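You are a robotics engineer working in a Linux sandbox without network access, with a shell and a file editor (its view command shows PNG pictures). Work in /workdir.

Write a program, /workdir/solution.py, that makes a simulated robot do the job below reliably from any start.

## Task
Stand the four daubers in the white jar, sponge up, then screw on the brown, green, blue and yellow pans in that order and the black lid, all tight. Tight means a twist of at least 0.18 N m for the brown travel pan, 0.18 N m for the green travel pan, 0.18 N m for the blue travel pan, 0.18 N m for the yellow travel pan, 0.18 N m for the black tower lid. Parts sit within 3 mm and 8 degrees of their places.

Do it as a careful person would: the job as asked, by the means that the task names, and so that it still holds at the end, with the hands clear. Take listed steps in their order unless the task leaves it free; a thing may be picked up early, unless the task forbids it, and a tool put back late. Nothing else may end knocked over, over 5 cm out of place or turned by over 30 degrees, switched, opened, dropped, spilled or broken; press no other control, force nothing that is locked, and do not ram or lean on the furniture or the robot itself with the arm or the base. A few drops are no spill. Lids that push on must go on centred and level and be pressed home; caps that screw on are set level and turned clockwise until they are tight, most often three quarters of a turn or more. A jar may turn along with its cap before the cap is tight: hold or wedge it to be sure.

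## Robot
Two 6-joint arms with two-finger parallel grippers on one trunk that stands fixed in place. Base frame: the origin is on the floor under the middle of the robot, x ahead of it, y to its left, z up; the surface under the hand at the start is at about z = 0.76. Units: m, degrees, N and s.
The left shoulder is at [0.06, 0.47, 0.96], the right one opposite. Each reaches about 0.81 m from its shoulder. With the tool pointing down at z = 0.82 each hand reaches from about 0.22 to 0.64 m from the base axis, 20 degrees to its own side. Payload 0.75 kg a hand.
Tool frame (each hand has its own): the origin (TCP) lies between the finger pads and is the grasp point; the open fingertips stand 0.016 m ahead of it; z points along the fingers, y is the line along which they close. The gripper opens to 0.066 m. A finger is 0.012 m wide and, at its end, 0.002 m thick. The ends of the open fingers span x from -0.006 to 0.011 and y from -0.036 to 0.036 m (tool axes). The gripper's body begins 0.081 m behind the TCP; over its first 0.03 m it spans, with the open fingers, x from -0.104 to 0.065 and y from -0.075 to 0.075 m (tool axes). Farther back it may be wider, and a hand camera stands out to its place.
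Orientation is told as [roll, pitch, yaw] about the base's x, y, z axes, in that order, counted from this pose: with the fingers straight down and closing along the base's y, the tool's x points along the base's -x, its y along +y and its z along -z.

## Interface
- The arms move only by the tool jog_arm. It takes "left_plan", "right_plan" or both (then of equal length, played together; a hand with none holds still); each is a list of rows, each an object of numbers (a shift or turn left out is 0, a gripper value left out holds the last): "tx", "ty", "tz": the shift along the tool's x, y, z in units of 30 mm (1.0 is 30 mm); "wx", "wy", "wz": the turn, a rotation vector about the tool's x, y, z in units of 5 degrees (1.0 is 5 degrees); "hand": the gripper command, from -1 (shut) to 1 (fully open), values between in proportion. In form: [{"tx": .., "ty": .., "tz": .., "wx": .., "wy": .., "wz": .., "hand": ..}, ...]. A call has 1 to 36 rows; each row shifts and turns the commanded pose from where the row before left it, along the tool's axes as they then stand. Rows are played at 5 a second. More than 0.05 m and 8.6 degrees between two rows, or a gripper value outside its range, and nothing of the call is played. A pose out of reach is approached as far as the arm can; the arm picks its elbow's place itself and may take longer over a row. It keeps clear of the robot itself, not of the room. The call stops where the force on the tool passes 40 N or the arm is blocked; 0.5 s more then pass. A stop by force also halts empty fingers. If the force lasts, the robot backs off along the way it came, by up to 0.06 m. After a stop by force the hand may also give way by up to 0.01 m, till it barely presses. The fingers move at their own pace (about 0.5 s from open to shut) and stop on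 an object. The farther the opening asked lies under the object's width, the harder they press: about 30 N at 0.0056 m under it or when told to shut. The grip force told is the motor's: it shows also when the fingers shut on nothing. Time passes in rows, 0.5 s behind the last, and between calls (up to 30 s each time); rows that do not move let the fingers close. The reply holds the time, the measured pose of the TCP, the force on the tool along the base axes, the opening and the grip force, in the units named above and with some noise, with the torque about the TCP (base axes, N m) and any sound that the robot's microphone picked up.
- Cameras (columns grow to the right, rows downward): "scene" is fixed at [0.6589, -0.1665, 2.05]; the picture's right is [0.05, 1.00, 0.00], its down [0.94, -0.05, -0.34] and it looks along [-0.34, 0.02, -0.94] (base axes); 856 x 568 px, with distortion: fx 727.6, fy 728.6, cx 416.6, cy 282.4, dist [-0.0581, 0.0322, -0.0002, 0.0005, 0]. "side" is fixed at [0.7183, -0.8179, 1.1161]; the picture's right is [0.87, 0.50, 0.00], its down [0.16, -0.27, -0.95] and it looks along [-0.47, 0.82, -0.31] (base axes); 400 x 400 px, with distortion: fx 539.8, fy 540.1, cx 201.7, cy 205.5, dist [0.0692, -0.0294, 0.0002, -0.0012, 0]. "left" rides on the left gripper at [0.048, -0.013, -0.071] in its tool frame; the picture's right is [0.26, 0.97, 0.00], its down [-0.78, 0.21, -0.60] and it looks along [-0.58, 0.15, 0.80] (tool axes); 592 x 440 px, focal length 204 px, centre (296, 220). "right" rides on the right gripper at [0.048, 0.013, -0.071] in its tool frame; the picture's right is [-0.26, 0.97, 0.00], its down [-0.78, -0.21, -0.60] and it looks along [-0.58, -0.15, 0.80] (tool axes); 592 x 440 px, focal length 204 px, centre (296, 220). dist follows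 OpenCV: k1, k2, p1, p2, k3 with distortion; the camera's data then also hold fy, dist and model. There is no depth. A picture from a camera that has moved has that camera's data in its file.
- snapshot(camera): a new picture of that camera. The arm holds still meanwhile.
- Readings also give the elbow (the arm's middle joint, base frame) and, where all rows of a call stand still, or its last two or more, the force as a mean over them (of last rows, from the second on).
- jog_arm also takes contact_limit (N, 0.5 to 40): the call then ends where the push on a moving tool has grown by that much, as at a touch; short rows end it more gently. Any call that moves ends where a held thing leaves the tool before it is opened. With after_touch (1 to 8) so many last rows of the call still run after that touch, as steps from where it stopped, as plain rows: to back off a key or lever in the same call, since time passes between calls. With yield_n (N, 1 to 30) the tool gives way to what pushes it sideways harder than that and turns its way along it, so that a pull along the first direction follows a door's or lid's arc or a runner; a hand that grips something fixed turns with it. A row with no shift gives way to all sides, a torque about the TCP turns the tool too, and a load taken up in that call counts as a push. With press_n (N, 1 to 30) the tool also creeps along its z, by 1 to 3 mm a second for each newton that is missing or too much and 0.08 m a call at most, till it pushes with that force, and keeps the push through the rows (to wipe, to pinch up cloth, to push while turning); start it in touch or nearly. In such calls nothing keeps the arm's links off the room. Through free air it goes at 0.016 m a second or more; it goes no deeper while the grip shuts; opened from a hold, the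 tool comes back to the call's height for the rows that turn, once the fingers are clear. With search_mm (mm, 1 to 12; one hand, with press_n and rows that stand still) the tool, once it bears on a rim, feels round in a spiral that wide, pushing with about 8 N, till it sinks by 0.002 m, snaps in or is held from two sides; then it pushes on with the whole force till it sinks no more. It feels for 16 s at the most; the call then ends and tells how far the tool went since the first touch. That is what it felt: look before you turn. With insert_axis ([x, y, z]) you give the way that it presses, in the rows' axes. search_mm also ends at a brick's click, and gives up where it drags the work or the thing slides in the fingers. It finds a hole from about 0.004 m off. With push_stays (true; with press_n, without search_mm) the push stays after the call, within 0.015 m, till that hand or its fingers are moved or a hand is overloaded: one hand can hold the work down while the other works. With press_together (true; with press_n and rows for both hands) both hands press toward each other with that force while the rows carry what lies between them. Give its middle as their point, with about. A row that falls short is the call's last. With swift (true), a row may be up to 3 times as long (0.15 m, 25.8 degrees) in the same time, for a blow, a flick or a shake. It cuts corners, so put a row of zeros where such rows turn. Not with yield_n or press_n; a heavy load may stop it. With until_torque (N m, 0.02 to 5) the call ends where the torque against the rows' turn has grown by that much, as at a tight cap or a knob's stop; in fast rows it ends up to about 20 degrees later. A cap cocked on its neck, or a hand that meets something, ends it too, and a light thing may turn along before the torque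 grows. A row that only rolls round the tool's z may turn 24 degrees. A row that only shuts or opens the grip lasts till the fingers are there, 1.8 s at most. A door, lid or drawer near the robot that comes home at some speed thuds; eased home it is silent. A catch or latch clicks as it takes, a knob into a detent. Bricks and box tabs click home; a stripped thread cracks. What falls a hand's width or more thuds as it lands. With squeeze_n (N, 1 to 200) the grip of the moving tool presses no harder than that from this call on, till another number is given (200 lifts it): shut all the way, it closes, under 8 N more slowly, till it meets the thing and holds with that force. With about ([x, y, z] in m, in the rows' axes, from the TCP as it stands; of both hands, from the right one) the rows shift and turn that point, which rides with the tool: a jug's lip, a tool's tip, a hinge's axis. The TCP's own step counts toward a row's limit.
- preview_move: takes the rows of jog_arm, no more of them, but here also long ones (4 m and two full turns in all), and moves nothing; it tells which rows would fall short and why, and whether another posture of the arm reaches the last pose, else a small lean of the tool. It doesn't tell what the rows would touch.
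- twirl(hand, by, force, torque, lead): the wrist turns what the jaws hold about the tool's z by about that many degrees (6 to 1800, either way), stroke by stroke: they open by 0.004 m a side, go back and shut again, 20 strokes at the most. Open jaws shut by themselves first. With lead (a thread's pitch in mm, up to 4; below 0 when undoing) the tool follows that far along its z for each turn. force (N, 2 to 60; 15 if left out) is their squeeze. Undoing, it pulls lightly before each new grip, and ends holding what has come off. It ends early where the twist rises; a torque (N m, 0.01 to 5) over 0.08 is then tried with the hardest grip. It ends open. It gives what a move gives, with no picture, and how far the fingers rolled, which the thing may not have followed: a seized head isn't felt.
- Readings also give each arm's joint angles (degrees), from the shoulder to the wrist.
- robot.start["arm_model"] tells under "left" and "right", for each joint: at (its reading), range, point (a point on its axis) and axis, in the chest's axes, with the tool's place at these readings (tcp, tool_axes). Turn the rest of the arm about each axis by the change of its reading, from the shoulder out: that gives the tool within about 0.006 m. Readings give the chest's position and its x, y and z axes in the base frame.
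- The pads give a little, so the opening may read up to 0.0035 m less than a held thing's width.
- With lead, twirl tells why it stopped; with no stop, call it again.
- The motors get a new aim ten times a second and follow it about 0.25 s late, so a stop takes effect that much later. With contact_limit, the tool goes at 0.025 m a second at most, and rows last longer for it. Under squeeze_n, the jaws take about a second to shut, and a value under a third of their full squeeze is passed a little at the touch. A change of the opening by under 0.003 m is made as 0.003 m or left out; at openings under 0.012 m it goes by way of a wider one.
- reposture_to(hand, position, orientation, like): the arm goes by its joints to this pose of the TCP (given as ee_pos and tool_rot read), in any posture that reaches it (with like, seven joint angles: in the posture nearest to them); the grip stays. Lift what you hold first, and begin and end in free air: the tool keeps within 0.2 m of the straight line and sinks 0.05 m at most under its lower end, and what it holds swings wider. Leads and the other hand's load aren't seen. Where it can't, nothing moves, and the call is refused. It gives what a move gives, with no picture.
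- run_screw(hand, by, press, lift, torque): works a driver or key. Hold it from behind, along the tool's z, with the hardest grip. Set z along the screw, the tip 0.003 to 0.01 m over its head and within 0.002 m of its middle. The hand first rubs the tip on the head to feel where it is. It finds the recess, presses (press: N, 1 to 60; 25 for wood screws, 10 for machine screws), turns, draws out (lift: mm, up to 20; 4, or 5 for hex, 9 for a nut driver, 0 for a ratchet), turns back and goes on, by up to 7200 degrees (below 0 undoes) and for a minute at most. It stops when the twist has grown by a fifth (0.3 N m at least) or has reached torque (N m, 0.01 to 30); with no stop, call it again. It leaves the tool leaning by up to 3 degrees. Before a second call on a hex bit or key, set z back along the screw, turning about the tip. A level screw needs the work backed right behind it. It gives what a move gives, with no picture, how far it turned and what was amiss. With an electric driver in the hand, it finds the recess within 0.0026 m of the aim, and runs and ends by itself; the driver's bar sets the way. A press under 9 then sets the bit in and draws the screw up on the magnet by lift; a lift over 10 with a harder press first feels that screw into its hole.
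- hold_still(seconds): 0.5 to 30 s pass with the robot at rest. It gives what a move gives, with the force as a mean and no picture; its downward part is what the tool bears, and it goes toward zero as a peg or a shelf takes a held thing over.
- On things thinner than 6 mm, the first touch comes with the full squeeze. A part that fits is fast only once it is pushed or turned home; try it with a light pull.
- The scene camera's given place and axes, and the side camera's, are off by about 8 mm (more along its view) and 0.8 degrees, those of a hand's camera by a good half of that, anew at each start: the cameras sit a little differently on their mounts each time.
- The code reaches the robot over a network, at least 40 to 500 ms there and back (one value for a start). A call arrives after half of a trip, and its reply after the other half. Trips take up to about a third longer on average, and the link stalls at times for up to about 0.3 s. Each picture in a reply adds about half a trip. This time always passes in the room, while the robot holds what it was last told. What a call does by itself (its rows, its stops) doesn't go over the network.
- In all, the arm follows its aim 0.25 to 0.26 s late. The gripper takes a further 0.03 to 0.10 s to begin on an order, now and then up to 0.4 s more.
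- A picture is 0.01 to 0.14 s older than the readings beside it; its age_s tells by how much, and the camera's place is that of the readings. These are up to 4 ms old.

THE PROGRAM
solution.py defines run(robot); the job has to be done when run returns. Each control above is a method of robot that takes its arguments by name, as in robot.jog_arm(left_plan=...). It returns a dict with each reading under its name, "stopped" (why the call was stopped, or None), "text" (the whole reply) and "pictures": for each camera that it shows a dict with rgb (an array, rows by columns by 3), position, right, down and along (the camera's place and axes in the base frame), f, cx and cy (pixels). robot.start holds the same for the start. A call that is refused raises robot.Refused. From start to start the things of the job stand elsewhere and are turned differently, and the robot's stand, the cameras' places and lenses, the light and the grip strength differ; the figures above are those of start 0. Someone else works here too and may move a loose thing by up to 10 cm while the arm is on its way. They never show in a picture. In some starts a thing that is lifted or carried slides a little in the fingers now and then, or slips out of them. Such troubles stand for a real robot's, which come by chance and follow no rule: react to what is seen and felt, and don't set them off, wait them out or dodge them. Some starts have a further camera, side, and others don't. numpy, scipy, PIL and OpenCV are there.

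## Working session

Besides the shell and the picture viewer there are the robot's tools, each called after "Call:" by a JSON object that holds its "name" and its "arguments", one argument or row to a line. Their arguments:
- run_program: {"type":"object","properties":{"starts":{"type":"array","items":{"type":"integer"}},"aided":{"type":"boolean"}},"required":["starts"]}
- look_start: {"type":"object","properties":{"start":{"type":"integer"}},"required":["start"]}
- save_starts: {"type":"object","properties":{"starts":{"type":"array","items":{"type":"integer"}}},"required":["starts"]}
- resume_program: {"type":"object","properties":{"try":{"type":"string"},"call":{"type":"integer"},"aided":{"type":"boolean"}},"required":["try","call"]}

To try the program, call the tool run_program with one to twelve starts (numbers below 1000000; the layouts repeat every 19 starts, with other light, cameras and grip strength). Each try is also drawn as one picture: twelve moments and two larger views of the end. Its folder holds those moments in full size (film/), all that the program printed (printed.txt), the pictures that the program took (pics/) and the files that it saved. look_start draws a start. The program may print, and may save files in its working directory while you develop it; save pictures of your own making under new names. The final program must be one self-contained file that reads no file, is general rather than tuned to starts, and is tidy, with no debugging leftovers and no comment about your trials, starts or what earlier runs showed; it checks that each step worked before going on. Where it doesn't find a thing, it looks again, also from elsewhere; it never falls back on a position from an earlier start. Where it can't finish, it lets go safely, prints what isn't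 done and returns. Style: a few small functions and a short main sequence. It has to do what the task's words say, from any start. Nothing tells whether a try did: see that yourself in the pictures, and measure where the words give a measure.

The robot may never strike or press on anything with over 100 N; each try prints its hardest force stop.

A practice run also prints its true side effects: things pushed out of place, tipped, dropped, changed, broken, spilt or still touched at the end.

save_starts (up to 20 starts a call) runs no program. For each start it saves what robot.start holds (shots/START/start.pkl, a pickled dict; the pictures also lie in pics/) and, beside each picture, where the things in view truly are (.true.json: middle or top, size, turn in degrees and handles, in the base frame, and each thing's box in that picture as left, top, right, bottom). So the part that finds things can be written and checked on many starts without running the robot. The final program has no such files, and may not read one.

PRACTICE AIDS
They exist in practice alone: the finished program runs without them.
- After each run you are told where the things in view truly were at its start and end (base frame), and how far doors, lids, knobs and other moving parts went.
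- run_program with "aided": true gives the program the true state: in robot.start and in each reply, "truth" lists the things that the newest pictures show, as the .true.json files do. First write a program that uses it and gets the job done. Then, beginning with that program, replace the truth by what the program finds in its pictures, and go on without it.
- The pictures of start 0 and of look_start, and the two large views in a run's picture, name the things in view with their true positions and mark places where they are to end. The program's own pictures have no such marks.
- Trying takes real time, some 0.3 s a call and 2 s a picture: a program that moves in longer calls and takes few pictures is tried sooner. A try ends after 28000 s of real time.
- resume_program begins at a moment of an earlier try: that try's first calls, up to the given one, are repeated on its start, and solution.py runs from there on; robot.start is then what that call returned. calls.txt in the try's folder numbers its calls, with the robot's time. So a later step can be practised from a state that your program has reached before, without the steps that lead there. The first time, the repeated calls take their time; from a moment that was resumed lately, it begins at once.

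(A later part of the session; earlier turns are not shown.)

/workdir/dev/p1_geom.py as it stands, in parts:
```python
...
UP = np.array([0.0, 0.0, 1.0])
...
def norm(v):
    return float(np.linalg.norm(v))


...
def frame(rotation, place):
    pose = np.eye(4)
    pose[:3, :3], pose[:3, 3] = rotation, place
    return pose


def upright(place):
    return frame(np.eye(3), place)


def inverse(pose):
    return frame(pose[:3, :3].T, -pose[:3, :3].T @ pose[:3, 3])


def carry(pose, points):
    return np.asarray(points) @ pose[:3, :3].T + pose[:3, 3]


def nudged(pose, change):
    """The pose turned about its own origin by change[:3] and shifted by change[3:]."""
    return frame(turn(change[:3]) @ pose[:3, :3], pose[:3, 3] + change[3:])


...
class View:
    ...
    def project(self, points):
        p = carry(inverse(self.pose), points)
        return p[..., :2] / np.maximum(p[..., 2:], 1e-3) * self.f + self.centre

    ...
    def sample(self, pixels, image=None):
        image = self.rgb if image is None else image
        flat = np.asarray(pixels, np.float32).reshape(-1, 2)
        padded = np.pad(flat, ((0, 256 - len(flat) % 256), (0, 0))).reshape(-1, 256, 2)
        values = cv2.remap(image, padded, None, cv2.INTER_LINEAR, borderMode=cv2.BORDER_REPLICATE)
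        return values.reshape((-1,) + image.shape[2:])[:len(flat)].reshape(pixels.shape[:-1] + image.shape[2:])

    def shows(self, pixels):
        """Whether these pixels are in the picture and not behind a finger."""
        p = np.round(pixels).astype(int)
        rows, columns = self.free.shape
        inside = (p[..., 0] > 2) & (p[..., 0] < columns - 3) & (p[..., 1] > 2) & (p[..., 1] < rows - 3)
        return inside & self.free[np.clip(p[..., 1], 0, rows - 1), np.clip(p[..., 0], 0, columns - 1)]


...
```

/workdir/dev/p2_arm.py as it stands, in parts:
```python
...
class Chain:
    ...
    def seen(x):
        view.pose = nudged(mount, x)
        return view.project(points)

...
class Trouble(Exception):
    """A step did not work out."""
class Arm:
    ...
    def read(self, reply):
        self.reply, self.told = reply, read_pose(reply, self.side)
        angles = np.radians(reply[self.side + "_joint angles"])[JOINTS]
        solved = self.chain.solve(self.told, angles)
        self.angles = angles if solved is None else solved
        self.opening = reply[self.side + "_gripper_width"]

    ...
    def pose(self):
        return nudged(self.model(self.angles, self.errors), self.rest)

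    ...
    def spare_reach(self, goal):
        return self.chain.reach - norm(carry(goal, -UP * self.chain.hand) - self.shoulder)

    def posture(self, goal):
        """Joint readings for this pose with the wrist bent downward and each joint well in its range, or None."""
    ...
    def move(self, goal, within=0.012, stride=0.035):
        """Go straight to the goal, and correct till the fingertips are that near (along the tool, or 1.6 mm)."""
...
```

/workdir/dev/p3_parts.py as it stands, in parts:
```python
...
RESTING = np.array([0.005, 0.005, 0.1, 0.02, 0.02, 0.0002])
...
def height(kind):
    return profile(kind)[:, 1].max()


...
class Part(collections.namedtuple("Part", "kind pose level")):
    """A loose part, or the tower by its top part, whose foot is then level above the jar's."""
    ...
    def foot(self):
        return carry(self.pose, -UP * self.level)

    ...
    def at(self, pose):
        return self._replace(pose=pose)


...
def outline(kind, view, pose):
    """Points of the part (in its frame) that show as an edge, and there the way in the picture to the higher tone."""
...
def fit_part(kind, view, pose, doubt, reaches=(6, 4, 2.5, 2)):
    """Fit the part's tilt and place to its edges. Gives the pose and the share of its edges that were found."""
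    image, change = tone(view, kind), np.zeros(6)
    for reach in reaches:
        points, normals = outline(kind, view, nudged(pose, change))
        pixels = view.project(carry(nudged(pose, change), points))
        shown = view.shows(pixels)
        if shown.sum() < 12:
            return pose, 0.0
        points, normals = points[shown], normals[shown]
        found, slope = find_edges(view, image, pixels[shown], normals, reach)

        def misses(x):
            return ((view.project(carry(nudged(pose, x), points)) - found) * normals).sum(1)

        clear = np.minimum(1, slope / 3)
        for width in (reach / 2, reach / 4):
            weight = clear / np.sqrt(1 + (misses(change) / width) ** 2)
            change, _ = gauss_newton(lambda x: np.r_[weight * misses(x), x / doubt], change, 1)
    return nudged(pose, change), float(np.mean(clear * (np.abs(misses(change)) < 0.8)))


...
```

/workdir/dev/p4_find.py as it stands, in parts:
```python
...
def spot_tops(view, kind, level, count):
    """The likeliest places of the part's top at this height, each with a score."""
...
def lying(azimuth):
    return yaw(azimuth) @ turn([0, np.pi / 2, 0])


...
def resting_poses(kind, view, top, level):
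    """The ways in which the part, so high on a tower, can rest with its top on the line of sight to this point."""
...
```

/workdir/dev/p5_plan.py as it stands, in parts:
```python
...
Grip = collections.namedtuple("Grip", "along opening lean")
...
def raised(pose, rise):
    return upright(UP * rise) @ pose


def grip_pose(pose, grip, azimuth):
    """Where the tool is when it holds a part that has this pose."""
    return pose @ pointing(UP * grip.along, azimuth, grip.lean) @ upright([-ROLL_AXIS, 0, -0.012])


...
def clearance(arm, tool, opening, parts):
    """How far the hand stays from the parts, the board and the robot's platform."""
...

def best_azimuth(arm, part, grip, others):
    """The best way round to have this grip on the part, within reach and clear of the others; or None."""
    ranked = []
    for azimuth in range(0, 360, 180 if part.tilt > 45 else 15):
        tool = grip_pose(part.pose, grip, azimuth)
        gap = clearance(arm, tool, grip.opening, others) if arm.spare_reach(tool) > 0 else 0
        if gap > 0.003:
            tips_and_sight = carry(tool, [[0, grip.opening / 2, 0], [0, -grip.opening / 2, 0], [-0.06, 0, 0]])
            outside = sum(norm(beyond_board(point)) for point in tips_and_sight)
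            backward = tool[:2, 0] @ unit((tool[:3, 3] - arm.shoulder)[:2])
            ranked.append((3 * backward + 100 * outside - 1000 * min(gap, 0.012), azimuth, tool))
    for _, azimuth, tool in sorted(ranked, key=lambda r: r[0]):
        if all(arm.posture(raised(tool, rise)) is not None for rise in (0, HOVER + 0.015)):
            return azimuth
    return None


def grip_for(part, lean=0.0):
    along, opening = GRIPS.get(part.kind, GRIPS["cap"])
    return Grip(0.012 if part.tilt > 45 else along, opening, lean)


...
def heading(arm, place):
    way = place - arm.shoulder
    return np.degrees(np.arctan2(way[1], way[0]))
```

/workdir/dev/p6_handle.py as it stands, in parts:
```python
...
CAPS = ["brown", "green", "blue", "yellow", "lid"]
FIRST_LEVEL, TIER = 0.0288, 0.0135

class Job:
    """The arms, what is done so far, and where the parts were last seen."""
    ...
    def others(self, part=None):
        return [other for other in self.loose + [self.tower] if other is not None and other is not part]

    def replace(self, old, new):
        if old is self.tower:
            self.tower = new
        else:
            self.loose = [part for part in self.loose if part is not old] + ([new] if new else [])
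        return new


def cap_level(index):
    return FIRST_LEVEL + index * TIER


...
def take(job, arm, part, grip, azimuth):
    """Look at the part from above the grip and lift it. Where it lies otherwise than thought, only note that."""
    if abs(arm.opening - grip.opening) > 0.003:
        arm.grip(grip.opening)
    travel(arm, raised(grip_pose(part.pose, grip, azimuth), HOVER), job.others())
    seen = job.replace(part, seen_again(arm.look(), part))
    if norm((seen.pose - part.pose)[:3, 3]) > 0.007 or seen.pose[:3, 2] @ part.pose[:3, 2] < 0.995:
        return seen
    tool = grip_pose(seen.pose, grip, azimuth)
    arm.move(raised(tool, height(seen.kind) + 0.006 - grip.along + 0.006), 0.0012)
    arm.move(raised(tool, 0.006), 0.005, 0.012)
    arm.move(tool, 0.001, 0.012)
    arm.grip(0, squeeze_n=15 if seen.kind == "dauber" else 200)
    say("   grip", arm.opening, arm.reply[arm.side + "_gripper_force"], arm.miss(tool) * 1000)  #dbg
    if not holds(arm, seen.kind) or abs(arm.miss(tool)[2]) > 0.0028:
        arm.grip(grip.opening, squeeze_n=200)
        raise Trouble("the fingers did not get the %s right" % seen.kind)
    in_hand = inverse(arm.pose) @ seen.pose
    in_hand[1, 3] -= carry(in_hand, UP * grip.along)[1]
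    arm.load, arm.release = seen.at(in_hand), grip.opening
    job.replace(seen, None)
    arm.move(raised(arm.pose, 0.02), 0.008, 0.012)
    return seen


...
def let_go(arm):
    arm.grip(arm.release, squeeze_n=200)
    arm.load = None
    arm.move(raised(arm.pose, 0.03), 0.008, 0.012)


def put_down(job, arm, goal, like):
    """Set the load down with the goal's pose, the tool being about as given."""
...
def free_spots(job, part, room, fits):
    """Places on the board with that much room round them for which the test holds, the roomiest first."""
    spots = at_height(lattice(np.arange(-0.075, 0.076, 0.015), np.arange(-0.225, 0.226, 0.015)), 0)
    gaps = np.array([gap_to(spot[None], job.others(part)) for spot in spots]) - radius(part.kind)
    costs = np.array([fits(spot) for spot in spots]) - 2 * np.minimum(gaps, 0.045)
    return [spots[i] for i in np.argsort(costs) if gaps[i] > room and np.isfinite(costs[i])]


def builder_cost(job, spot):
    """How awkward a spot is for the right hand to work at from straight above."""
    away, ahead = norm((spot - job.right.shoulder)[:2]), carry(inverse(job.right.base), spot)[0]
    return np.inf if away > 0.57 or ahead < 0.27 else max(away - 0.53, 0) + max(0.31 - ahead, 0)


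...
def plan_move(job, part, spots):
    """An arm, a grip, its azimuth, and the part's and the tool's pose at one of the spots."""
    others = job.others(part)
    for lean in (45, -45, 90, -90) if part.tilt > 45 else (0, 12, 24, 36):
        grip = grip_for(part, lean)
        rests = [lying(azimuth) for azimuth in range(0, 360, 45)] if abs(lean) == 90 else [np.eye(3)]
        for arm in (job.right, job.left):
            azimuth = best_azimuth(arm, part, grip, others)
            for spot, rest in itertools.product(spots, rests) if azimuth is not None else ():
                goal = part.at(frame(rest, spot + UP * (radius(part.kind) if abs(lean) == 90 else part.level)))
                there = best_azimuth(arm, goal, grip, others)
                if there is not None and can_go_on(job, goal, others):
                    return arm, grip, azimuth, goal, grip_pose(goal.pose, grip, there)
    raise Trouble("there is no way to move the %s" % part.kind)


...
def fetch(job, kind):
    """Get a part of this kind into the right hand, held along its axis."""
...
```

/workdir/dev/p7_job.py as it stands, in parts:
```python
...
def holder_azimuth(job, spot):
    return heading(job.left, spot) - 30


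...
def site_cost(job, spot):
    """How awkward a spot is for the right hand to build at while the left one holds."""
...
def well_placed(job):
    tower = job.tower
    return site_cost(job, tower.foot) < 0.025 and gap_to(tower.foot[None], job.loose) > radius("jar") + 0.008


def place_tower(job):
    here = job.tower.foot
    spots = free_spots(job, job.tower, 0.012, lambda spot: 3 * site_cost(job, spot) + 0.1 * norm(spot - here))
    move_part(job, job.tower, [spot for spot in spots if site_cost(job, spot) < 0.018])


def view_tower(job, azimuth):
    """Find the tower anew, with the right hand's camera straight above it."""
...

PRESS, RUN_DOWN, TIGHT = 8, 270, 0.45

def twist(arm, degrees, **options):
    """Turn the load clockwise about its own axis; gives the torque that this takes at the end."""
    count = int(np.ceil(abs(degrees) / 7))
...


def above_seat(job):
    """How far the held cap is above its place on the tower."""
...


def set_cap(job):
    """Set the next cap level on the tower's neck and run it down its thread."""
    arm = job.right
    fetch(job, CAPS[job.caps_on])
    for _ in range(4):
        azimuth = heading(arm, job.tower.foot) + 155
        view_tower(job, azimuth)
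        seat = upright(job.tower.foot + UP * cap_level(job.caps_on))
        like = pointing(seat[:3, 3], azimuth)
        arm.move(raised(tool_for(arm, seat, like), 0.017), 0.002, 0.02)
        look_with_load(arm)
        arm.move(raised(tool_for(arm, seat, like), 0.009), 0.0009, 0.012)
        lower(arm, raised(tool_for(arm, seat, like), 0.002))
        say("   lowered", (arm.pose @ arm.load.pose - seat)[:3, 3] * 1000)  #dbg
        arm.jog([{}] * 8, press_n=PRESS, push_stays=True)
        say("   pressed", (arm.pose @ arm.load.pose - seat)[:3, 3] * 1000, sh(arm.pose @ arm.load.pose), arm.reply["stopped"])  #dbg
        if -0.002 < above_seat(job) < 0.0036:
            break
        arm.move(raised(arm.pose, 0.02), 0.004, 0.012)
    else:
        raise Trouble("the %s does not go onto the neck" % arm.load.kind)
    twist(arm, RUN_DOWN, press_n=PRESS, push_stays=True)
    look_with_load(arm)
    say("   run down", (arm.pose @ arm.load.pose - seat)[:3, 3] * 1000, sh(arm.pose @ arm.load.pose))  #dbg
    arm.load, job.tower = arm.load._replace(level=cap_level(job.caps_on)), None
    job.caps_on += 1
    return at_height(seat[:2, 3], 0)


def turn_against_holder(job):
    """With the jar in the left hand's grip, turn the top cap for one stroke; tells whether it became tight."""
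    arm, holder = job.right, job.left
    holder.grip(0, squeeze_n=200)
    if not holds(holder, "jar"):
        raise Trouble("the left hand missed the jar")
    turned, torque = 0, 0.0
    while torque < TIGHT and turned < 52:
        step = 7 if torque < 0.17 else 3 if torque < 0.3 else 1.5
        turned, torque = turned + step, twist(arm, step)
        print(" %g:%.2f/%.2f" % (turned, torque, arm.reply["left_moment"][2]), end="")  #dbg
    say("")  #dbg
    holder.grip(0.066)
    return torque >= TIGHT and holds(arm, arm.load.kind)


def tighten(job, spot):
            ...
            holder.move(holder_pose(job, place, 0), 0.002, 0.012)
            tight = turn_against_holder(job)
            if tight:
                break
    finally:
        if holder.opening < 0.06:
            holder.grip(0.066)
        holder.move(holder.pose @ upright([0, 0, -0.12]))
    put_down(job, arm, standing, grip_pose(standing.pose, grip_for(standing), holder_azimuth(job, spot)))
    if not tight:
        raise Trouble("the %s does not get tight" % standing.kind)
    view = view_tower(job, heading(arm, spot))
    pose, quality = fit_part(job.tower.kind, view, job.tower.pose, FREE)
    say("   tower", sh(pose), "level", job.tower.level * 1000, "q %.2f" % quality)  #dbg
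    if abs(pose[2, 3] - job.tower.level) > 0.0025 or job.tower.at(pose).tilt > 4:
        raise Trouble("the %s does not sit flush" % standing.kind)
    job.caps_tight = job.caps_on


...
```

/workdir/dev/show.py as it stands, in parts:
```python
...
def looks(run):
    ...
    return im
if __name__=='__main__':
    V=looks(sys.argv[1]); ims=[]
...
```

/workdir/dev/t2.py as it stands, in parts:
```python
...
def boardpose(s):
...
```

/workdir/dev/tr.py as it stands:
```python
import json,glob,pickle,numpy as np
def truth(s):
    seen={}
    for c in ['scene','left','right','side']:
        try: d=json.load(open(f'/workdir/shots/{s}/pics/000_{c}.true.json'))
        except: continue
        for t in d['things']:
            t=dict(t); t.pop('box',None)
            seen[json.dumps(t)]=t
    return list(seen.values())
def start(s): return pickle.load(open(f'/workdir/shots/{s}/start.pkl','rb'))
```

```bash
cd /workdir/runs; grep -v "load \|seen " 028_start1/printed.txt | head -90 | cut -c1-170; cd ../dev; python show.py 028_start1 75:.06:.06 82:.06:.06 74
```

```text
calibrated left 3 3 [-0.5 -5.1  1.9] [-0.1  0.2  0.  -2.8  0.1 -0.9  0.1 -0.1  0.5] [-4.8 -7.   0.2]
calibrated right 3 3 [-4.2 -2.3  7.5] [ 0.2 -0.1 -0.2 -3.7  0.4 -1.4 -0.1 -0.1  0.7] [-2.8  6.3 -1.6]
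survey jar[  7 -22] dau[68 34] dau[-58  94] dau[138  36] dau[  41 -129] bro[ -82 -153] gre[-33 220] blu[100 -54] yel[ 82 104] lid[  38 -211] {}
== step 0 0 0 call 19 pic 8
   look 9 [-4.   0.5 -1.6]
   move 1.2 [ 1.4 -0.5 -2. ] [ 1.  -0.6 -1.9] [-2.  -0.9 -4.2] [-0.   0.4 -0.6] 0.2
   move 1.0 [1.6 0.8 0.9] [-2.9 -0.4 -0.9] [ 2.1  0.2 -0.5] [-0.7  0.5 -0.6] 0.3
   grip 0.0137 14.5 [-1.1 -0.  -1.3]
   slots 7.0 0.49 [24, 23, 19, 19]
   move 0.8 [ 0.2 -0.   2. ] [ 0.1 -0.4  1.8] [ 1.4  0.  -1.6] [ 0.3 -0.4 -1.4] 0.1
   in [ 0.4 -0.  21.4]
   slots 7.0 0.49 [100, 23, 18, 19]
survey jar[-12  57] dau[-58  94] dau[138  36] dau[  41 -129] bro[ -82 -153] gre[-33 220] blu[100 -54] yel[ 82 104] lid[  38 -211] {}
== step 1 0 0 call 56 pic 15
   grip 0.0137 12.4 [ 0.7  1.  -0.1]
   slots 7.0 0.49 [100, 22, 19, 19]
   move 1.5 [-1.6 -1.5  3.6] [ 0.8 -1.4  3.4] [ 0.1 -1.5  1.9] [ 1.9 -0.6  1. ] [-1.1 -0.4  1. ] 0.4
   in [ 1.7  2.4 25.1]
   move 1.5 [ 0.9  1.4 -3.1] [-2.2 -0.2 -1.5] [-0.2  0.4 -3.7] [ 0.9 -0.5  2.5] [ 0.8 -0.4  4.1] [-0.3 -0.7  2.3] [0.9 0.  2.2] [-1.   0.   1.9] 0.3
   move 0.8 [ 0.7 -0.3  2.4] [ 0.5 -0.2  1.8] [-1.7 -0.4 -1.6] [ 1.3  0.1 -0.3] [ 1.  -0.4 -0.2] [-1.5 -0.3 -0.8] [ 0.4 -0.4 -0.6] 0.1
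   in [ 0.6  0.6 20.6]
   slots 7.0 0.49 [100, 100, 18, 20]
survey jar[-11  58] dau[138  36] dau[  41 -129] bro[ -82 -153] gre[-33 220] blu[100 -54] yel[ 82 104] lid[  38 -211] {}
== step 2 0 0 call 113 pic 24
   grip 0.0137 14.4 [ 1.5 -0.3  1.9]
   slots 8.0 0.49 [99, 98, 17, 18]
   move 1.5 [-2.4  1.1  0.8] [3.1 0.5 2.6] [0.  1.2 2.6] [1.6 0.4 2.3] [0.3 0.4 1.8] [-1.1  0.  -1.1] 0.2
   move 0.8 [-2.6 -0.5 -2. ] [ 1.9  0.3 -0. ] [-1.2  0.1 -0.2] [-0.2 -0.1 -0. ] 0.3
   in [-1.  -0.7 18. ]
   slots 6.0 0.43 [99, 100, 18, 100]
survey jar[-11  58] dau[138  36] bro[ -82 -153] gre[-33 220] blu[100 -54] yel[ 82 104] lid[  38 -211] {}
== step 3 0 0 call 150 pic 30
move dauber right Grip(along=0.0185, opening=0.026, lean=12) 90 to [45. -0.  0.]
   grip 0.0137 14.0 [2.5 1.5 4.4]
Trouble: the fingers did not get the dauber right
   at call 161 pic 31
survey jar[-11  58] dau[140  37] bro[ -82 -153] gre[-33 220] blu[100 -54] yel[ 82 104] lid[  38 -211] {}
== step 3 0 0 call 167 pic 32
move dauber right Grip(along=0.0185, opening=0.026, lean=12) 75 to [45. -0.  0.]
   move 1.2 [2.8 1.6 8.1] [-2.3 -0.6  1. ] [ 0.2 -0.8  2.1] [1.9 0.5 5.8] [0.3 0.1 0.7] 0.1
   grip 0.0135 14.1 [0.6 0.4 2.5]
   grip 0.0135 14.1 [ 0.5  0.  -0.9]
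   slots 6.0 0.43 [100, 100, 19, 100]
   move 0.8 [ 0.7 -0.5  1.2] [ 0.8 -0.5  1.3] [ 0.8 -0.4  1.4] [-0.7  1.   1.6] [-0.2 -0.4  1.7] [ 0.2  0.5 -1.3] 0.3
   in [-0.1  0.6 22.6]
   slots 6.0 0.35 [100, 100, 101, 101]
survey jar[-11  58] bro[ -82 -153] gre[-33 220] blu[100 -54] yel[ 82 104] lid[  38 -211] {}
== step 4 0 0 call 224 pic 40
   grip 0.0525 29.6 [1.6 0.5 1.5]
   lowered [-0.5 -0.8  2. ]
   pressed [3.1 3.5 1.7] [-7.7 61.6 30.7] tilt [-0.9 -0.9] None
   run down [ 6.7  3.7 -0.3] [-4.  61.8 28.7] tilt [-1.9 -1. ]
   look 45 [-1.5 -3.1  0.5]
   look 47 [ 2.1 -0.1 -1.2]
 7:0.18/-0.19 10:0.21/-0.17 13:0.28/-0.25 16:0.32/-0.24 17.5:0.36/-0.31 19:0.32/-0.28 20.5:0.37/-0.30 22:0.38/-0.35 23.5:0.39/-0.30 25:0.38/-0.34 26.5:0.50/-0.42
   tower [-10.3  58.2  28.4] tilt [-0.8 -0.6] level 28.8 q 1.00
survey bro[-11  58] gre[-33 220] blu[100 -54] yel[ 82 104] lid[  38 -211] {}
== step 4 1 1 call 285 pic 50
move green left Grip(along=0.0095, opening=0.066, lean=0) 315 to [-75. 120.   0.]
   grip 0.0523 30.2 [0.8 0.1 0.3]
   look 52 [-1.4  0.1 -0.9]
   move 1.2 [-0.7 -1.9  1.9] [ 2.1 -0.5  0.2] [-1.6 -0.9 -0.4] [0.2 0.5 0.5] 0.5
   move 1.0 [-1.  -1.1 -3.5] [-1.  -0.5 -3.6] [2.4 0.3 1.7] [-1.7 -0.3 -1.8] [-1.1 -0.3  0.4] [ 1.6  0.9 -0.1] [-0.1 -0.9  0.3] 0.3
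   grip 0.052 29.8 [ 0.6 -0.8  0.4]
Trouble: the green has slipped in the fingers
   at call 328 pic 54
survey bro[-11  58] gre[-76 -15] blu[100 -54] yel[ 82 104] lid[  38 -211] {}
== step 4 1 1 call 343 pic 56
   grip 0.0529 29.6 [ 0.1  0.5 -0.4]
   lowered [-0.2 -1.1  2.6]
   pressed [2.1 2.3 2.6] [-8.2 60.5 44.9] tilt [-0.6 -0.9] None
   run down [8.3 2.  1.2] [-1.9 60.2 43.5] tilt [-1.4 -2.3]
   look 61 [-1.6 -2.3  2. ]
   look 63 [ 3.5  0.7 -2.7]
 7:0.23/-0.17 10:0.26/-0.22 13:0.30/-0.26 14.5:0.30/-0.18 16:0.38/-0.26 17.5:0.39/-0.24 19:0.40/-0.33 20.5:0.41/-0.32 22:0.41/-0.36 23.5:0.41/-0.35 25:0.42/-0.31 26.5:0.4
   tower [-10.   59.8  44.3] tilt [ 0.1 -1.8] level 42.3 q 1.00
survey gre[-10  60] blu[100 -54] yel[ 82 104] lid[  38 -211] {}
== step 4 2 2 call 406 pic 66
   grip 0.0534 30.6 [-0.  -0.5 -1.1]
   lowered [0.7 1.1 3.1]
   pressed [3.5 4.3 3. ] [-6.1 63.8 58.8] tilt [-1.  -1.3] None
   run down [4.6 3.5 0.9] [-4.9 63.  56.7] tilt [-1.1 -0.8]
   look 71 [-2.  -0.3  0.6]
   look 73 [ 3.2  0.7 -0.6]
 7:0.25/-0.21 10:0.24/-0.20 13:0.30/-0.21 14.5:0.36/-0.27 16:0.36/-0.28 17.5:0.37/-0.33 19:0.35/-0.35 20.5:0.41/-0.29 22:0.34/-0.32 23.5:0.45/-0.34
Trouble: the blue is not where it was
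   at call 467 pic 75
survey blu[-11  60] yel[ 82 104] lid[  38 -211] {}
== step 4 3 2 call 472 pic 76
   grip 0.0534 29.6 [1.  0.4 0.7]
```

View /tmp/a.png

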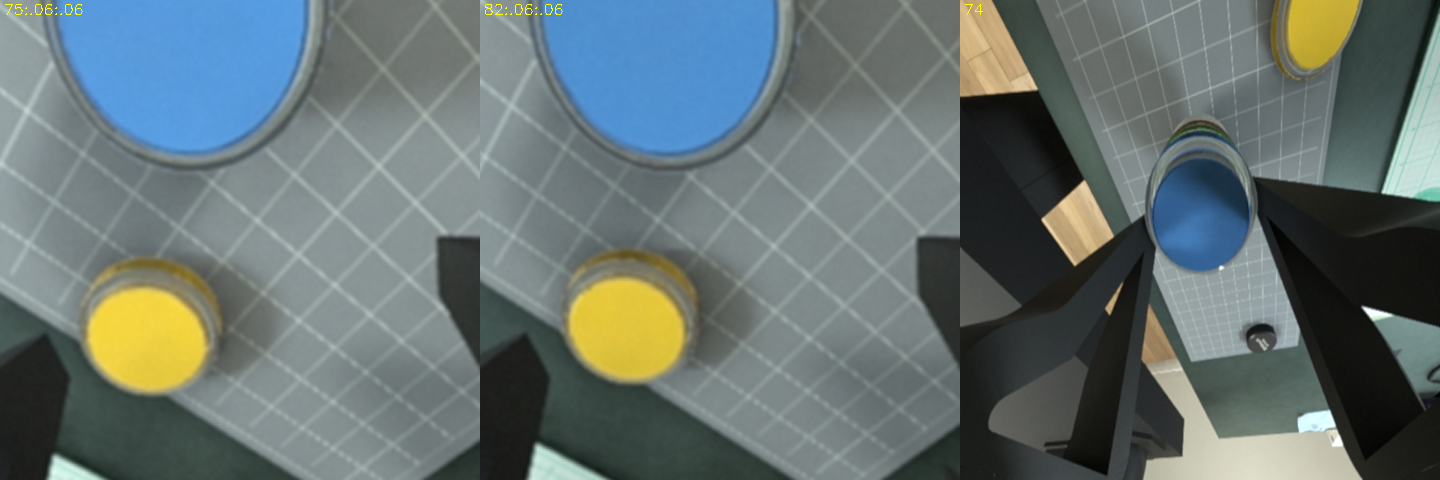

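```bash
cd /workdir/dev; grep "load 5[2-7]" ../runs/028_start1/printed.txt; cat > t35.py <<'E'
from show import *
V=looks('028_start1')
for n,k,l in ((75,'blue',2),(65,'green',1),(49,'brown',0)):
    v=V[n]; print(n,[(round(float(s),2),t*1e3) for s,t in spot_tops(v,k,height(k)+cap_level(l),3)])
    for s,t in spot_tops(v,k,height(k)+cap_level(l),1):
        p,q=fit_part(k,v,resting_poses(k,v,t,cap_level(l))[0],RESTING,(5,3,2)); print(sh(p),q)
        print(v.sample(v.project(t[None])), v.sample(v.project(np.array([[.05,.05,0],[0,0,0],[-.05,.1,0]]))))
E
python t35.py; python show.py 028_start1 53 54:.05:.02 55:.05:.02
```

```text
   load 52 [ 3.2 -0.1 22.4] tilt [-0.2  0.8] was [ 3.8 -0.  21.8] tilt [-0.1  0.2] q 0.97
   load 54 [ 1.8  0.3 24.9] tilt [-1.6 -0.3] was [ 3.6 -0.  21.9] tilt [-0.3  0.2] q 0.74
   load 55 [ 1.8  0.2 25.2] tilt [-1.7 -0.6] was [ 3.6 -0.  21.9] tilt [-0.3  0.2] q 0.82
75 [(0.92, array([-12. ,  59.5,  74.3]))]
[-10.5  59.1  55.8] tilt [-0.  0.] 0.0
[[ 66.  117.  168.1]] [[101.8 111.8 112.3]
 [118.3 128.  128.2]
 [ 85.1  89.7  86.7]]
65 [(0.96, array([-10.5,  58. ,  60.9]))]
[-9.9 59.2 42.3] tilt [-0.  0.] 0.8611111044883728
[[ 82.8 135.1  65.1]] [[104.4 115.1 115.8]
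 [121.2 131.2 132.2]
 [ 87.   91.6  88.9]]
49 [(0.98, array([-10.5,  58. ,  47.4]))]
[-10.5  58.1  28.7] tilt [ 0. -0.] 1.0
[[109.4  81.7  57.1]] [[111.1 121.1 121.7]
 [119.9 129.8 130.9]
 [ 88.1  92.3  89.3]]
```

View /tmp/a.png

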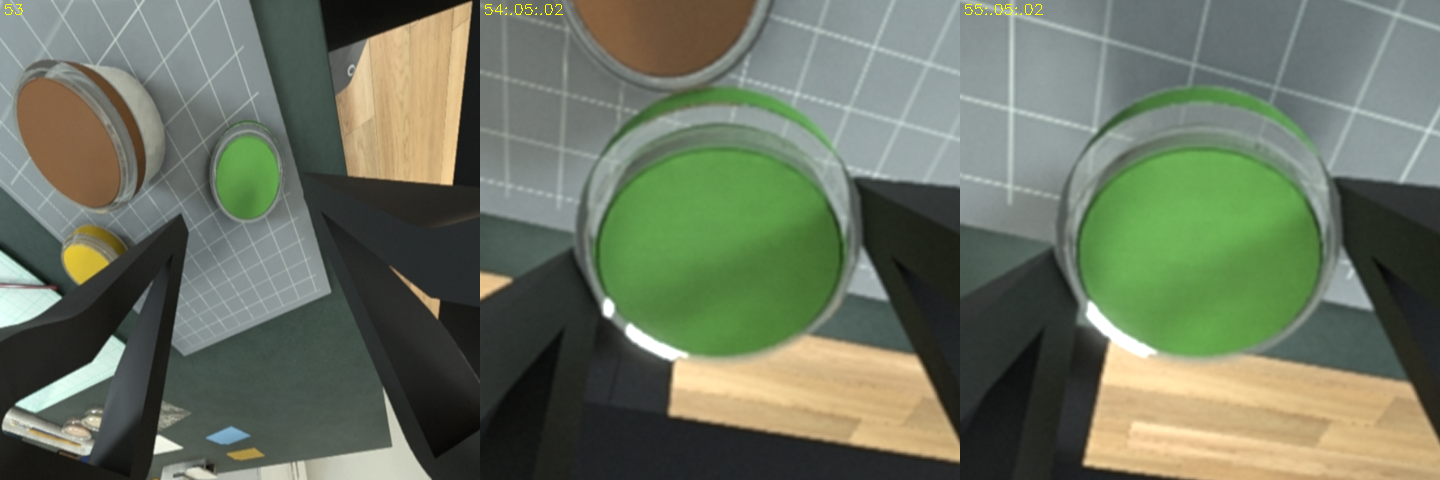

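```bash
cd /workdir/dev; cat > t35.py <<'E'
from show import *
V=looks('028_start1'); v=V[75]; k='blue'
t=spot_tops(v,k,height(k)+cap_level(2),1)[0][1]; p=resting_poses(k,v,t,cap_level(2))[0]; print(sh(p),v.pose[:3,3]*1e3)
P,N=outline(k,v,p); print(len(P),np.unique(P[:,2]*1e3,return_counts=True),v.shows(v.project(carry(p,P))).sum())
for r in ((5,),(5,3),(5,3,2)):
    p2,q=fit_part(k,v,p,RESTING,r); print(sh(p2),q, len(outline(k,v,p2)[0]))
E
python t35.py
```

```text
[-12.   59.5  55.8] tilt [0. 0.] [-17.2  66.2 191.2]
72 (array([18.6]), array([72])) 72
[-10.8  59.1  56.4] tilt [-0.1  0.1] 0.5 72
[-10.6  59.1  56. ] tilt [-0.  0.] 0.0 72
[-10.5  59.1  55.8] tilt [-0.  0.] 0.0 72
```

```bash
cd /workdir/dev; python - <<'E'
def sub(f,*pairs):
    s=open(f).read()
    for a,b in pairs:
        assert a in s,(f,a)
        s=s.replace(a,b)
    open(f,'w').write(s)
sub('p3_parts.py',('''    return nudged(pose, change), float(np.mean(clear * (np.abs(misses(change)) < 0.8)))''',
'''    close = max(0.8, 0.0007 * view.f / norm((view.pose - pose)[:3, 3]))
    return nudged(pose, change), float(np.mean(clear * (np.abs(misses(change)) < close)))'''))
sub('p5_plan.py',('def best_azimuth(arm, part, grip, others):','def best_azimuth(arm, part, grip, others, spare=0.045):'),
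('if arm.spare_reach(tool) > 0 else 0','if arm.spare_reach(tool) > spare else 0'))
sub('p6_handle.py',('0.0288, 0.0135','0.0292, 0.014'),
('max(away - 0.53, 0)','max(away - 0.49, 0)'),
('''    for lean in (45, -45, 90, -90) if part.tilt > 45 else (0, 12, 24, 36):''','''    for spare, lean in itertools.product((0.075, 0.025), (45, -45, 90, -90) if part.tilt > 45 else (0, 12, 24, 36)):'''),
('best_azimuth(arm, part, grip, others)\n            for spot','best_azimuth(arm, part, grip, others, spare)\n            for spot'),
('there = best_azimuth(arm, goal, grip, others)','there = best_azimuth(arm, goal, grip, others, spare)'),
('''        raise Trouble("the fingers did not get the %s right" % seen.kind)
''','''        arm.move(raised(arm.pose, 0.03), 0.008, 0.012)
        say("   bad grip")  #dbg
        return seen
'''),
('''Where it lies otherwise than thought, only note that."""''','''If it lies otherwise or is gripped badly, it stays."""'''),
)
sub('p7_job.py',('site_cost(job, tower.foot) < 0.025','site_cost(job, tower.foot) < 0.035'),
('site_cost(job, spot) < 0.018','site_cost(job, spot) < 0.027'),
('PRESS, RUN_DOWN, TIGHT = 8, 270, 0.45','PRESS, RUN_DOWN, TIGHT = 4, 270, 0.5'),
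('< above_seat(job) < 0.0036','< above_seat(job) < 0.003'),
('''    turned, torque = 0, 0.0
    while torque < TIGHT and turned < 52:
        step = 7 if torque < 0.17 else 3 if torque < 0.3 else 1.5
        turned, torque = turned + step, twist(arm, step)
''','''    turned, stiff, torque = 0, 0, 0.0
    while torque < TIGHT and stiff < 22 and turned < 52:
        step = 5 if torque < 0.2 else 3 if torque < 0.3 else 1.25
        turned, torque = turned + step, twist(arm, step)
        stiff += step * (torque > 0.33)
'''),
('return torque >= TIGHT and holds','return (torque >= TIGHT or stiff >= 22) and holds'),
('view_tower(job, heading(arm, spot))','view_tower(job, holder_azimuth(job, spot) + 20)'),
('grip_for(standing), holder_azimuth(job, spot)))','grip_for(standing), holder_azimuth(job, spot) + 20))'),
('> 0.0025 or job.tower.at(pose).tilt > 4','> 0.003 or job.tower.at(pose).tilt > 7'),
)
E
cat > sub.py <<'E'
def sub(f,*pairs):
    s=open('/workdir/dev/'+f).read()
    for a,b in pairs:
        assert a in s,(f,a)
        s=s.replace(a,b)
    open('/workdir/dev/'+f,'w').write(s)
E
cat > t36.py <<'E'
"""offline plan check on true layouts"""
from p7_job import *; import pickle,json,time,t2
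from tr import *
class R: pass
def kindof(n): return next((k for k in ('jar','lid','dauber','brown','green','blue','yellow') if k in n and ('travel' in n or 'dauber' in n or 'tower' in n)),None)
def mkjob(s):
    r=R(); r.start=pickle.load(open(f'/workdir/shots/{s}/start.pkl','rb')); job=Job(r); B=t2.boardpose(s)
    job.left.base=job.right.base=inverse(B); parts=[]
    for t in truth(s):
        k=kindof(t['name'])
        if not k: continue
        c=carry(inverse(B),t['centre'])
        R_=lying(t['yaw']) if t['tilt']>45 else np.eye(3)
        parts.append(Part(k,frame(R_,c-R_[:,2]*height(k)/2),0.))
    job.tower=next(p for p in parts if p.kind=='jar'); job.loose=[p for p in parts if p is not job.tower]; return job
def fake_move(job,part,spots):
    arm,grip,az,goal,tool=plan_move(job,part,spots); job.replace(part,goal)
    print(' [%s %s lean %d -> %s R%.2f]'%(part.kind[:3],arm.side[0],grip.lean,(goal.foot[:2]*1e3).astype(int),norm((goal.foot-job.right.shoulder)[:2])),end=''); return goal
import p6_handle,p7_job
p6_handle.move_part=p7_job.move_part=fake_move
def fake_take(job,arm,part,grip,az): job.replace(part,None); arm.load=part; return part
p6_handle.take=fake_take; p6_handle.park=lambda *a:None
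if __name__=='__main__':
  for s in range(19):
    job=mkjob(s); t0=time.time(); print(s,len(job.loose),'R%.2f'%norm((job.tower.foot-job.right.shoulder)[:2]),end='')
    try:
        for i in range(3):
            if not well_placed(job): place_tower(job)
        for k in ['dauber']*4+CAPS:
            if not any(p.kind==k for p in job.loose): continue
            fetch(job,k); job.right.load=None
            if k!='dauber': l=cap_level(CAPS.index(k)); job.tower=Part(k,upright(job.tower.foot+UP*l),l)
    except Trouble as e: print(' TROUBLE',e,end='')
    print(' %.0fs'%(time.time()-t0))
E
python t36.py
```

```text
0 9 R0.46 [dau l lean 0 -> [-15 179] R0.56] [dau l lean 24 -> [ 30 119] R0.54] 1s
1 9 R0.49 [dau r lean 12 -> [-60  29] R0.49] [dau r lean 36 -> [  30 -105] R0.45] [gre l lean 0 -> [-75  89] R0.53] [yel l lean 24 -> [-75  44] R0.50] 1s
2 9 R0.55 [jar r lean 12 -> [   0 -105] R0.47] [dau r lean 24 -> [  30 -195] R0.43] [dau l lean 0 -> [-30   0] R0.54] [gre l lean 0 -> [-60 -15] R0.52] [yel l lean 0 -> [-30   0] R0.54] 2s
3 9 R0.49 [dau l lean 45 -> [ -75 -105] R0.42] [dau l lean 24 -> [-75  29] R0.53] [gre l lean 0 -> [-75  59] R0.56] [yel l lean 12 -> [-75  59] R0.56] 1s
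4 9 R0.47 [dau l lean 12 -> [ 30 119] R0.56] [dau l lean 12 -> [ 30 119] R0.56] [dau l lean 12 -> [ 30 119] R0.56] [yel l lean 0 -> [-30 134] R0.53] 1s
5 9 R0.47 [dau l lean 0 -> [-75  74] R0.55] [dau r lean 90 -> [  30 -195] R0.41] [dau r lean 90 -> [  30 -195] R0.41] [dau r lean 90 -> [  30 -195] R0.41] [dau r lean 90 -> [  30 -195] R0.41] [dau r lean 90 -> [  30 -195] R0.41] [dau r lean 90 -> [  30 -195] R0.41] [dau r lean 90 -> [  30 -195] R0.41] [dau r lean 90 -> [  30 -195] R0.41] TROUBLE the dauber could not be taken 2s
6 9 R0.50 TROUBLE there is no way to move the dauber 0s
7 9 R0.71 [jar l lean 12 -> [-75  59] R0.51] [dau l lean 24 -> [-15  44] R0.53] [yel l lean 36 -> [15 44] R0.55] 2s
8 9 R0.69 TROUBLE there is no way to move the jar 1s
9 9 R0.67 TROUBLE there is no way to move the jar 0s
10 9 R0.58 [jar r lean 24 -> [-60 -15] R0.48] [dau l lean 12 -> [-60  59] R0.55] [gre l lean 0 -> [-60  74] R0.56] [yel l lean 24 -> [30 14] R0.56] 1s
11 9 R0.52 [jar r lean 0 -> [-75 -75] R0.48] [dau l lean 12 -> [-75  14] R0.56] [dau l lean 12 -> [-75  14] R0.56] [gre r lean 36 -> [  30 -120] R0.52] [yel l lean 12 -> [-75  14] R0.56] 2s
12 9 R0.70 [jar l lean 12 -> [-60   0] R0.48] [dau l lean 12 -> [ 0 44] R0.55] [gre l lean 12 -> [15 44] R0.56] [lid l lean 24 -> [45 14] R0.55] 2s
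13 9 R0.67 TROUBLE there is no way to move the jar 1s
14 9 R0.68 [jar l lean 36 -> [-45 -30] R0.49] [dau r lean 45 -> [ 15 -90] R0.49] [dau r lean 45 -> [-75  44] R0.54] [dau l lean 24 -> [-75  44] R0.54] [gre l lean 12 -> [-75  59] R0.55] [yel l lean 12 -> [-75  59] R0.55] [lid r lean 24 -> [  30 -105] R0.49] 2s
15 9 R0.52 [jar r lean 0 -> [-45 -60] R0.41] [yel l lean 0 -> [-45  89] R0.53] 1s
16 9 R0.67 [jar l lean 36 -> [-75 -90] R0.43] [dau l lean 0 -> [-75  59] R0.55] [gre l lean 0 -> [-75  59] R0.55] [yel l lean 12 -> [-75  59] R0.55] 2s
17 9 R0.56 [jar r lean 12 -> [ 15 -60] R0.49] [dau l lean 0 -> [-45  14] R0.53] [gre l lean 0 -> [-30  29] R0.55] [yel l lean 0 -> [-30  29] R0.55] 1s
18 9 R0.75 [jar l lean 36 -> [  45 -105] R0.47] [dau l lean 0 -> [-30  29] R0.53] [dau l lean 0 -> [-30  29] R0.53] [gre l lean 0 -> [-60  14] R0.50] [yel l lean 0 -> [-60  14] R0.50] 2s
```

```bash
cd /workdir/dev; cat > t37.py <<'E'
from t36 import *
job=mkjob(6); p=[p for p in job.loose if p.tilt>45][0]; B=inverse(job.right.base)
print(carry(B,p.foot),carry(B,p.top),p.foot*1e3,[ (o.kind,int(1e3*norm(o.foot-p.foot))) for o in job.others(p) if norm(o.foot-p.foot)<.12])
for arm in (job.right,job.left):
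  for lean in (45,-45,60,-60,90,-90,120,-120,135,-135):
    out=[]
    for az in range(0,360,10):
        t=grip_pose(p.pose,Grip(.012,.026,lean),az)
        if t[2,2]<-.5 and abs(t[2,1])<.55: out.append((az,int(1e3*clearance(arm,t,.026,job.others(p))),int(1e3*arm.spare_reach(t)),int(arm.posture(t) is not None)))
    if any(o[3] for o in out): print(arm.side,lean,out)
for s in (8,9,13):
    job=mkjob(s); here=job.tower.foot
    spots=free_spots(job, job.tower, 0.012, lambda spot: 3 * site_cost(job, spot) + 0.1 * norm(spot - here))
    print(s,here*1e3,carry(inverse(job.right.base),here)*1e3,[(x[:2]*1e3).round().tolist()+[round(site_cost(job,x),3)] for x in spots][:8],[best_azimuth(job.left,job.tower,grip_for(job.tower,l),job.loose,.025) for l in (0,12,24,36)])
E
python t37.py
```

```text
[ 0.2 -0.1  0.8] [ 0.2 -0.1  0.8] [-130.   -82.7    1. ] [('yellow', 92)]
right 45 [(0, -19, 70, 1), (10, -16, 60, 1), (20, -11, 48, 1), (30, -15, 36, 1), (330, -49, 91, 1), (340, -43, 86, 1), (350, -29, 79, 1)]
right -45 [(150, -49, 96, 1), (160, -43, 91, 0), (170, -27, 83, 1), (180, -19, 74, 1), (190, -15, 64, 1), (200, -10, 52, 1), (210, -14, 40, 1)]
right 60 [(0, -18, 112, 1), (10, -12, 98, 1), (20, -3, 83, 1), (30, -3, 68, 1), (330, -38, 140, 1), (340, -31, 133, 1), (350, -22, 124, 1)]
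right -60 [(150, -38, 145, 1), (160, -32, 138, 0), (170, -22, 129, 1), (180, -18, 117, 1), (190, -11, 103, 1), (200, -3, 87, 1), (210, -3, 71, 1)]
right 90 [(0, -16, 206, 1), (10, -4, 186, 1), (20, 9, 166, 1), (30, 13, 144, 1), (330, -37, 247, 1), (340, -32, 237, 1), (350, -25, 223, 1)]
right -90 [(150, -36, 253, 1), (160, -32, 242, 0), (170, -25, 228, 1), (180, -15, 211, 1), (190, -4, 191, 1), (200, 9, 170, 1), (210, 14, 149, 1)]
right 120 [(0, -6, 294, 1), (10, 2, 272, 1), (20, 11, 250, 1), (30, 14, 227, 1), (330, -40, 341, 1), (340, -33, 329, 0), (350, -20, 313, 0)]
right -120 [(150, -39, 345, 1), (160, -33, 333, 0), (170, -21, 317, 0), (180, -7, 298, 1), (190, 2, 276, 1), (200, 10, 254, 1), (210, 14, 231, 1)]
right 135 [(0, -6, 323, 1), (10, 0, 304, 1), (20, 0, 283, 1), (30, -4, 262, 1), (330, -38, 366, 0), (340, -31, 356, 1), (350, -20, 341, 0)]
right -135 [(150, -37, 368, 0), (160, -31, 357, 1), (170, -21, 343, 1), (180, -8, 326, 1), (190, 0, 307, 1), (200, -3, 286, 1), (210, -7, 266, 1)]
left 45 [(0, -19, 152, 0), (10, -16, 145, 1), (20, -11, 137, 1), (30, -15, 128, 1), (330, -49, 160, 1), (340, -43, 159, 0), (350, -29, 157, 0)]
left -45 [(150, -49, 156, 1), (160, -43, 156, 0), (170, -27, 153, 0), (180, -19, 148, 0), (190, -15, 141, 1), (200, -10, 133, 1), (210, -14, 123, 1)]
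left 60 [(0, -18, 112, 1), (10, -12, 104, 1), (20, -3, 95, 1), (30, -3, 84, 1), (330, -38, 121, 1), (340, -31, 120, 1), (350, -22, 117, 0)]
left -60 [(150, -38, 116, 1), (160, -32, 115, 1), (170, -22, 112, 1), (180, -18, 107, 1), (190, -11, 99, 1), (200, -3, 90, 1), (210, -3, 79, 1)]
8 [-45.6 160.5   0. ] [373. 142. 766.] [[15.0, -90.0, np.float64(0.03)], [15.0, -105.0, np.float64(0.032)], [30.0, -105.0, np.float64(0.05)], [30.0, -90.0, np.float64(0.049)], [30.0, -75.0, np.float64(0.048)], [45.0, -90.0, np.float64(0.068)], [-15.0, -0.0, 0.073], [15.0, -15.0, 0.079]] [315, 315, 315, 345]
9 [20.8 66.4  0. ] [464.  59. 766.] [[-75.0, -0.0, 0.067], [0.0, -60.0, 0.064], [-75.0, 15.0, 0.079], [15.0, -75.0, np.float64(0.066)], [15.0, -60.0, 0.075], [0.0, -45.0, 0.076], [-60.0, -0.0, 0.075], [-15.0, -30.0, 0.077]] [315, 315, 315, 330]
13 [-34. 226.   0.] [405. 100. 766.] [[0.0, 45.0, 0.053], [15.0, 45.0, np.float64(0.064)], [15.0, 30.0, np.float64(0.065)], [15.0, 15.0, np.float64(0.067)], [15.0, 60.0, 0.074], [30.0, 45.0, np.float64(0.083)], [30.0, 30.0, np.float64(0.085)]] [315, 315, 315, 285]
```

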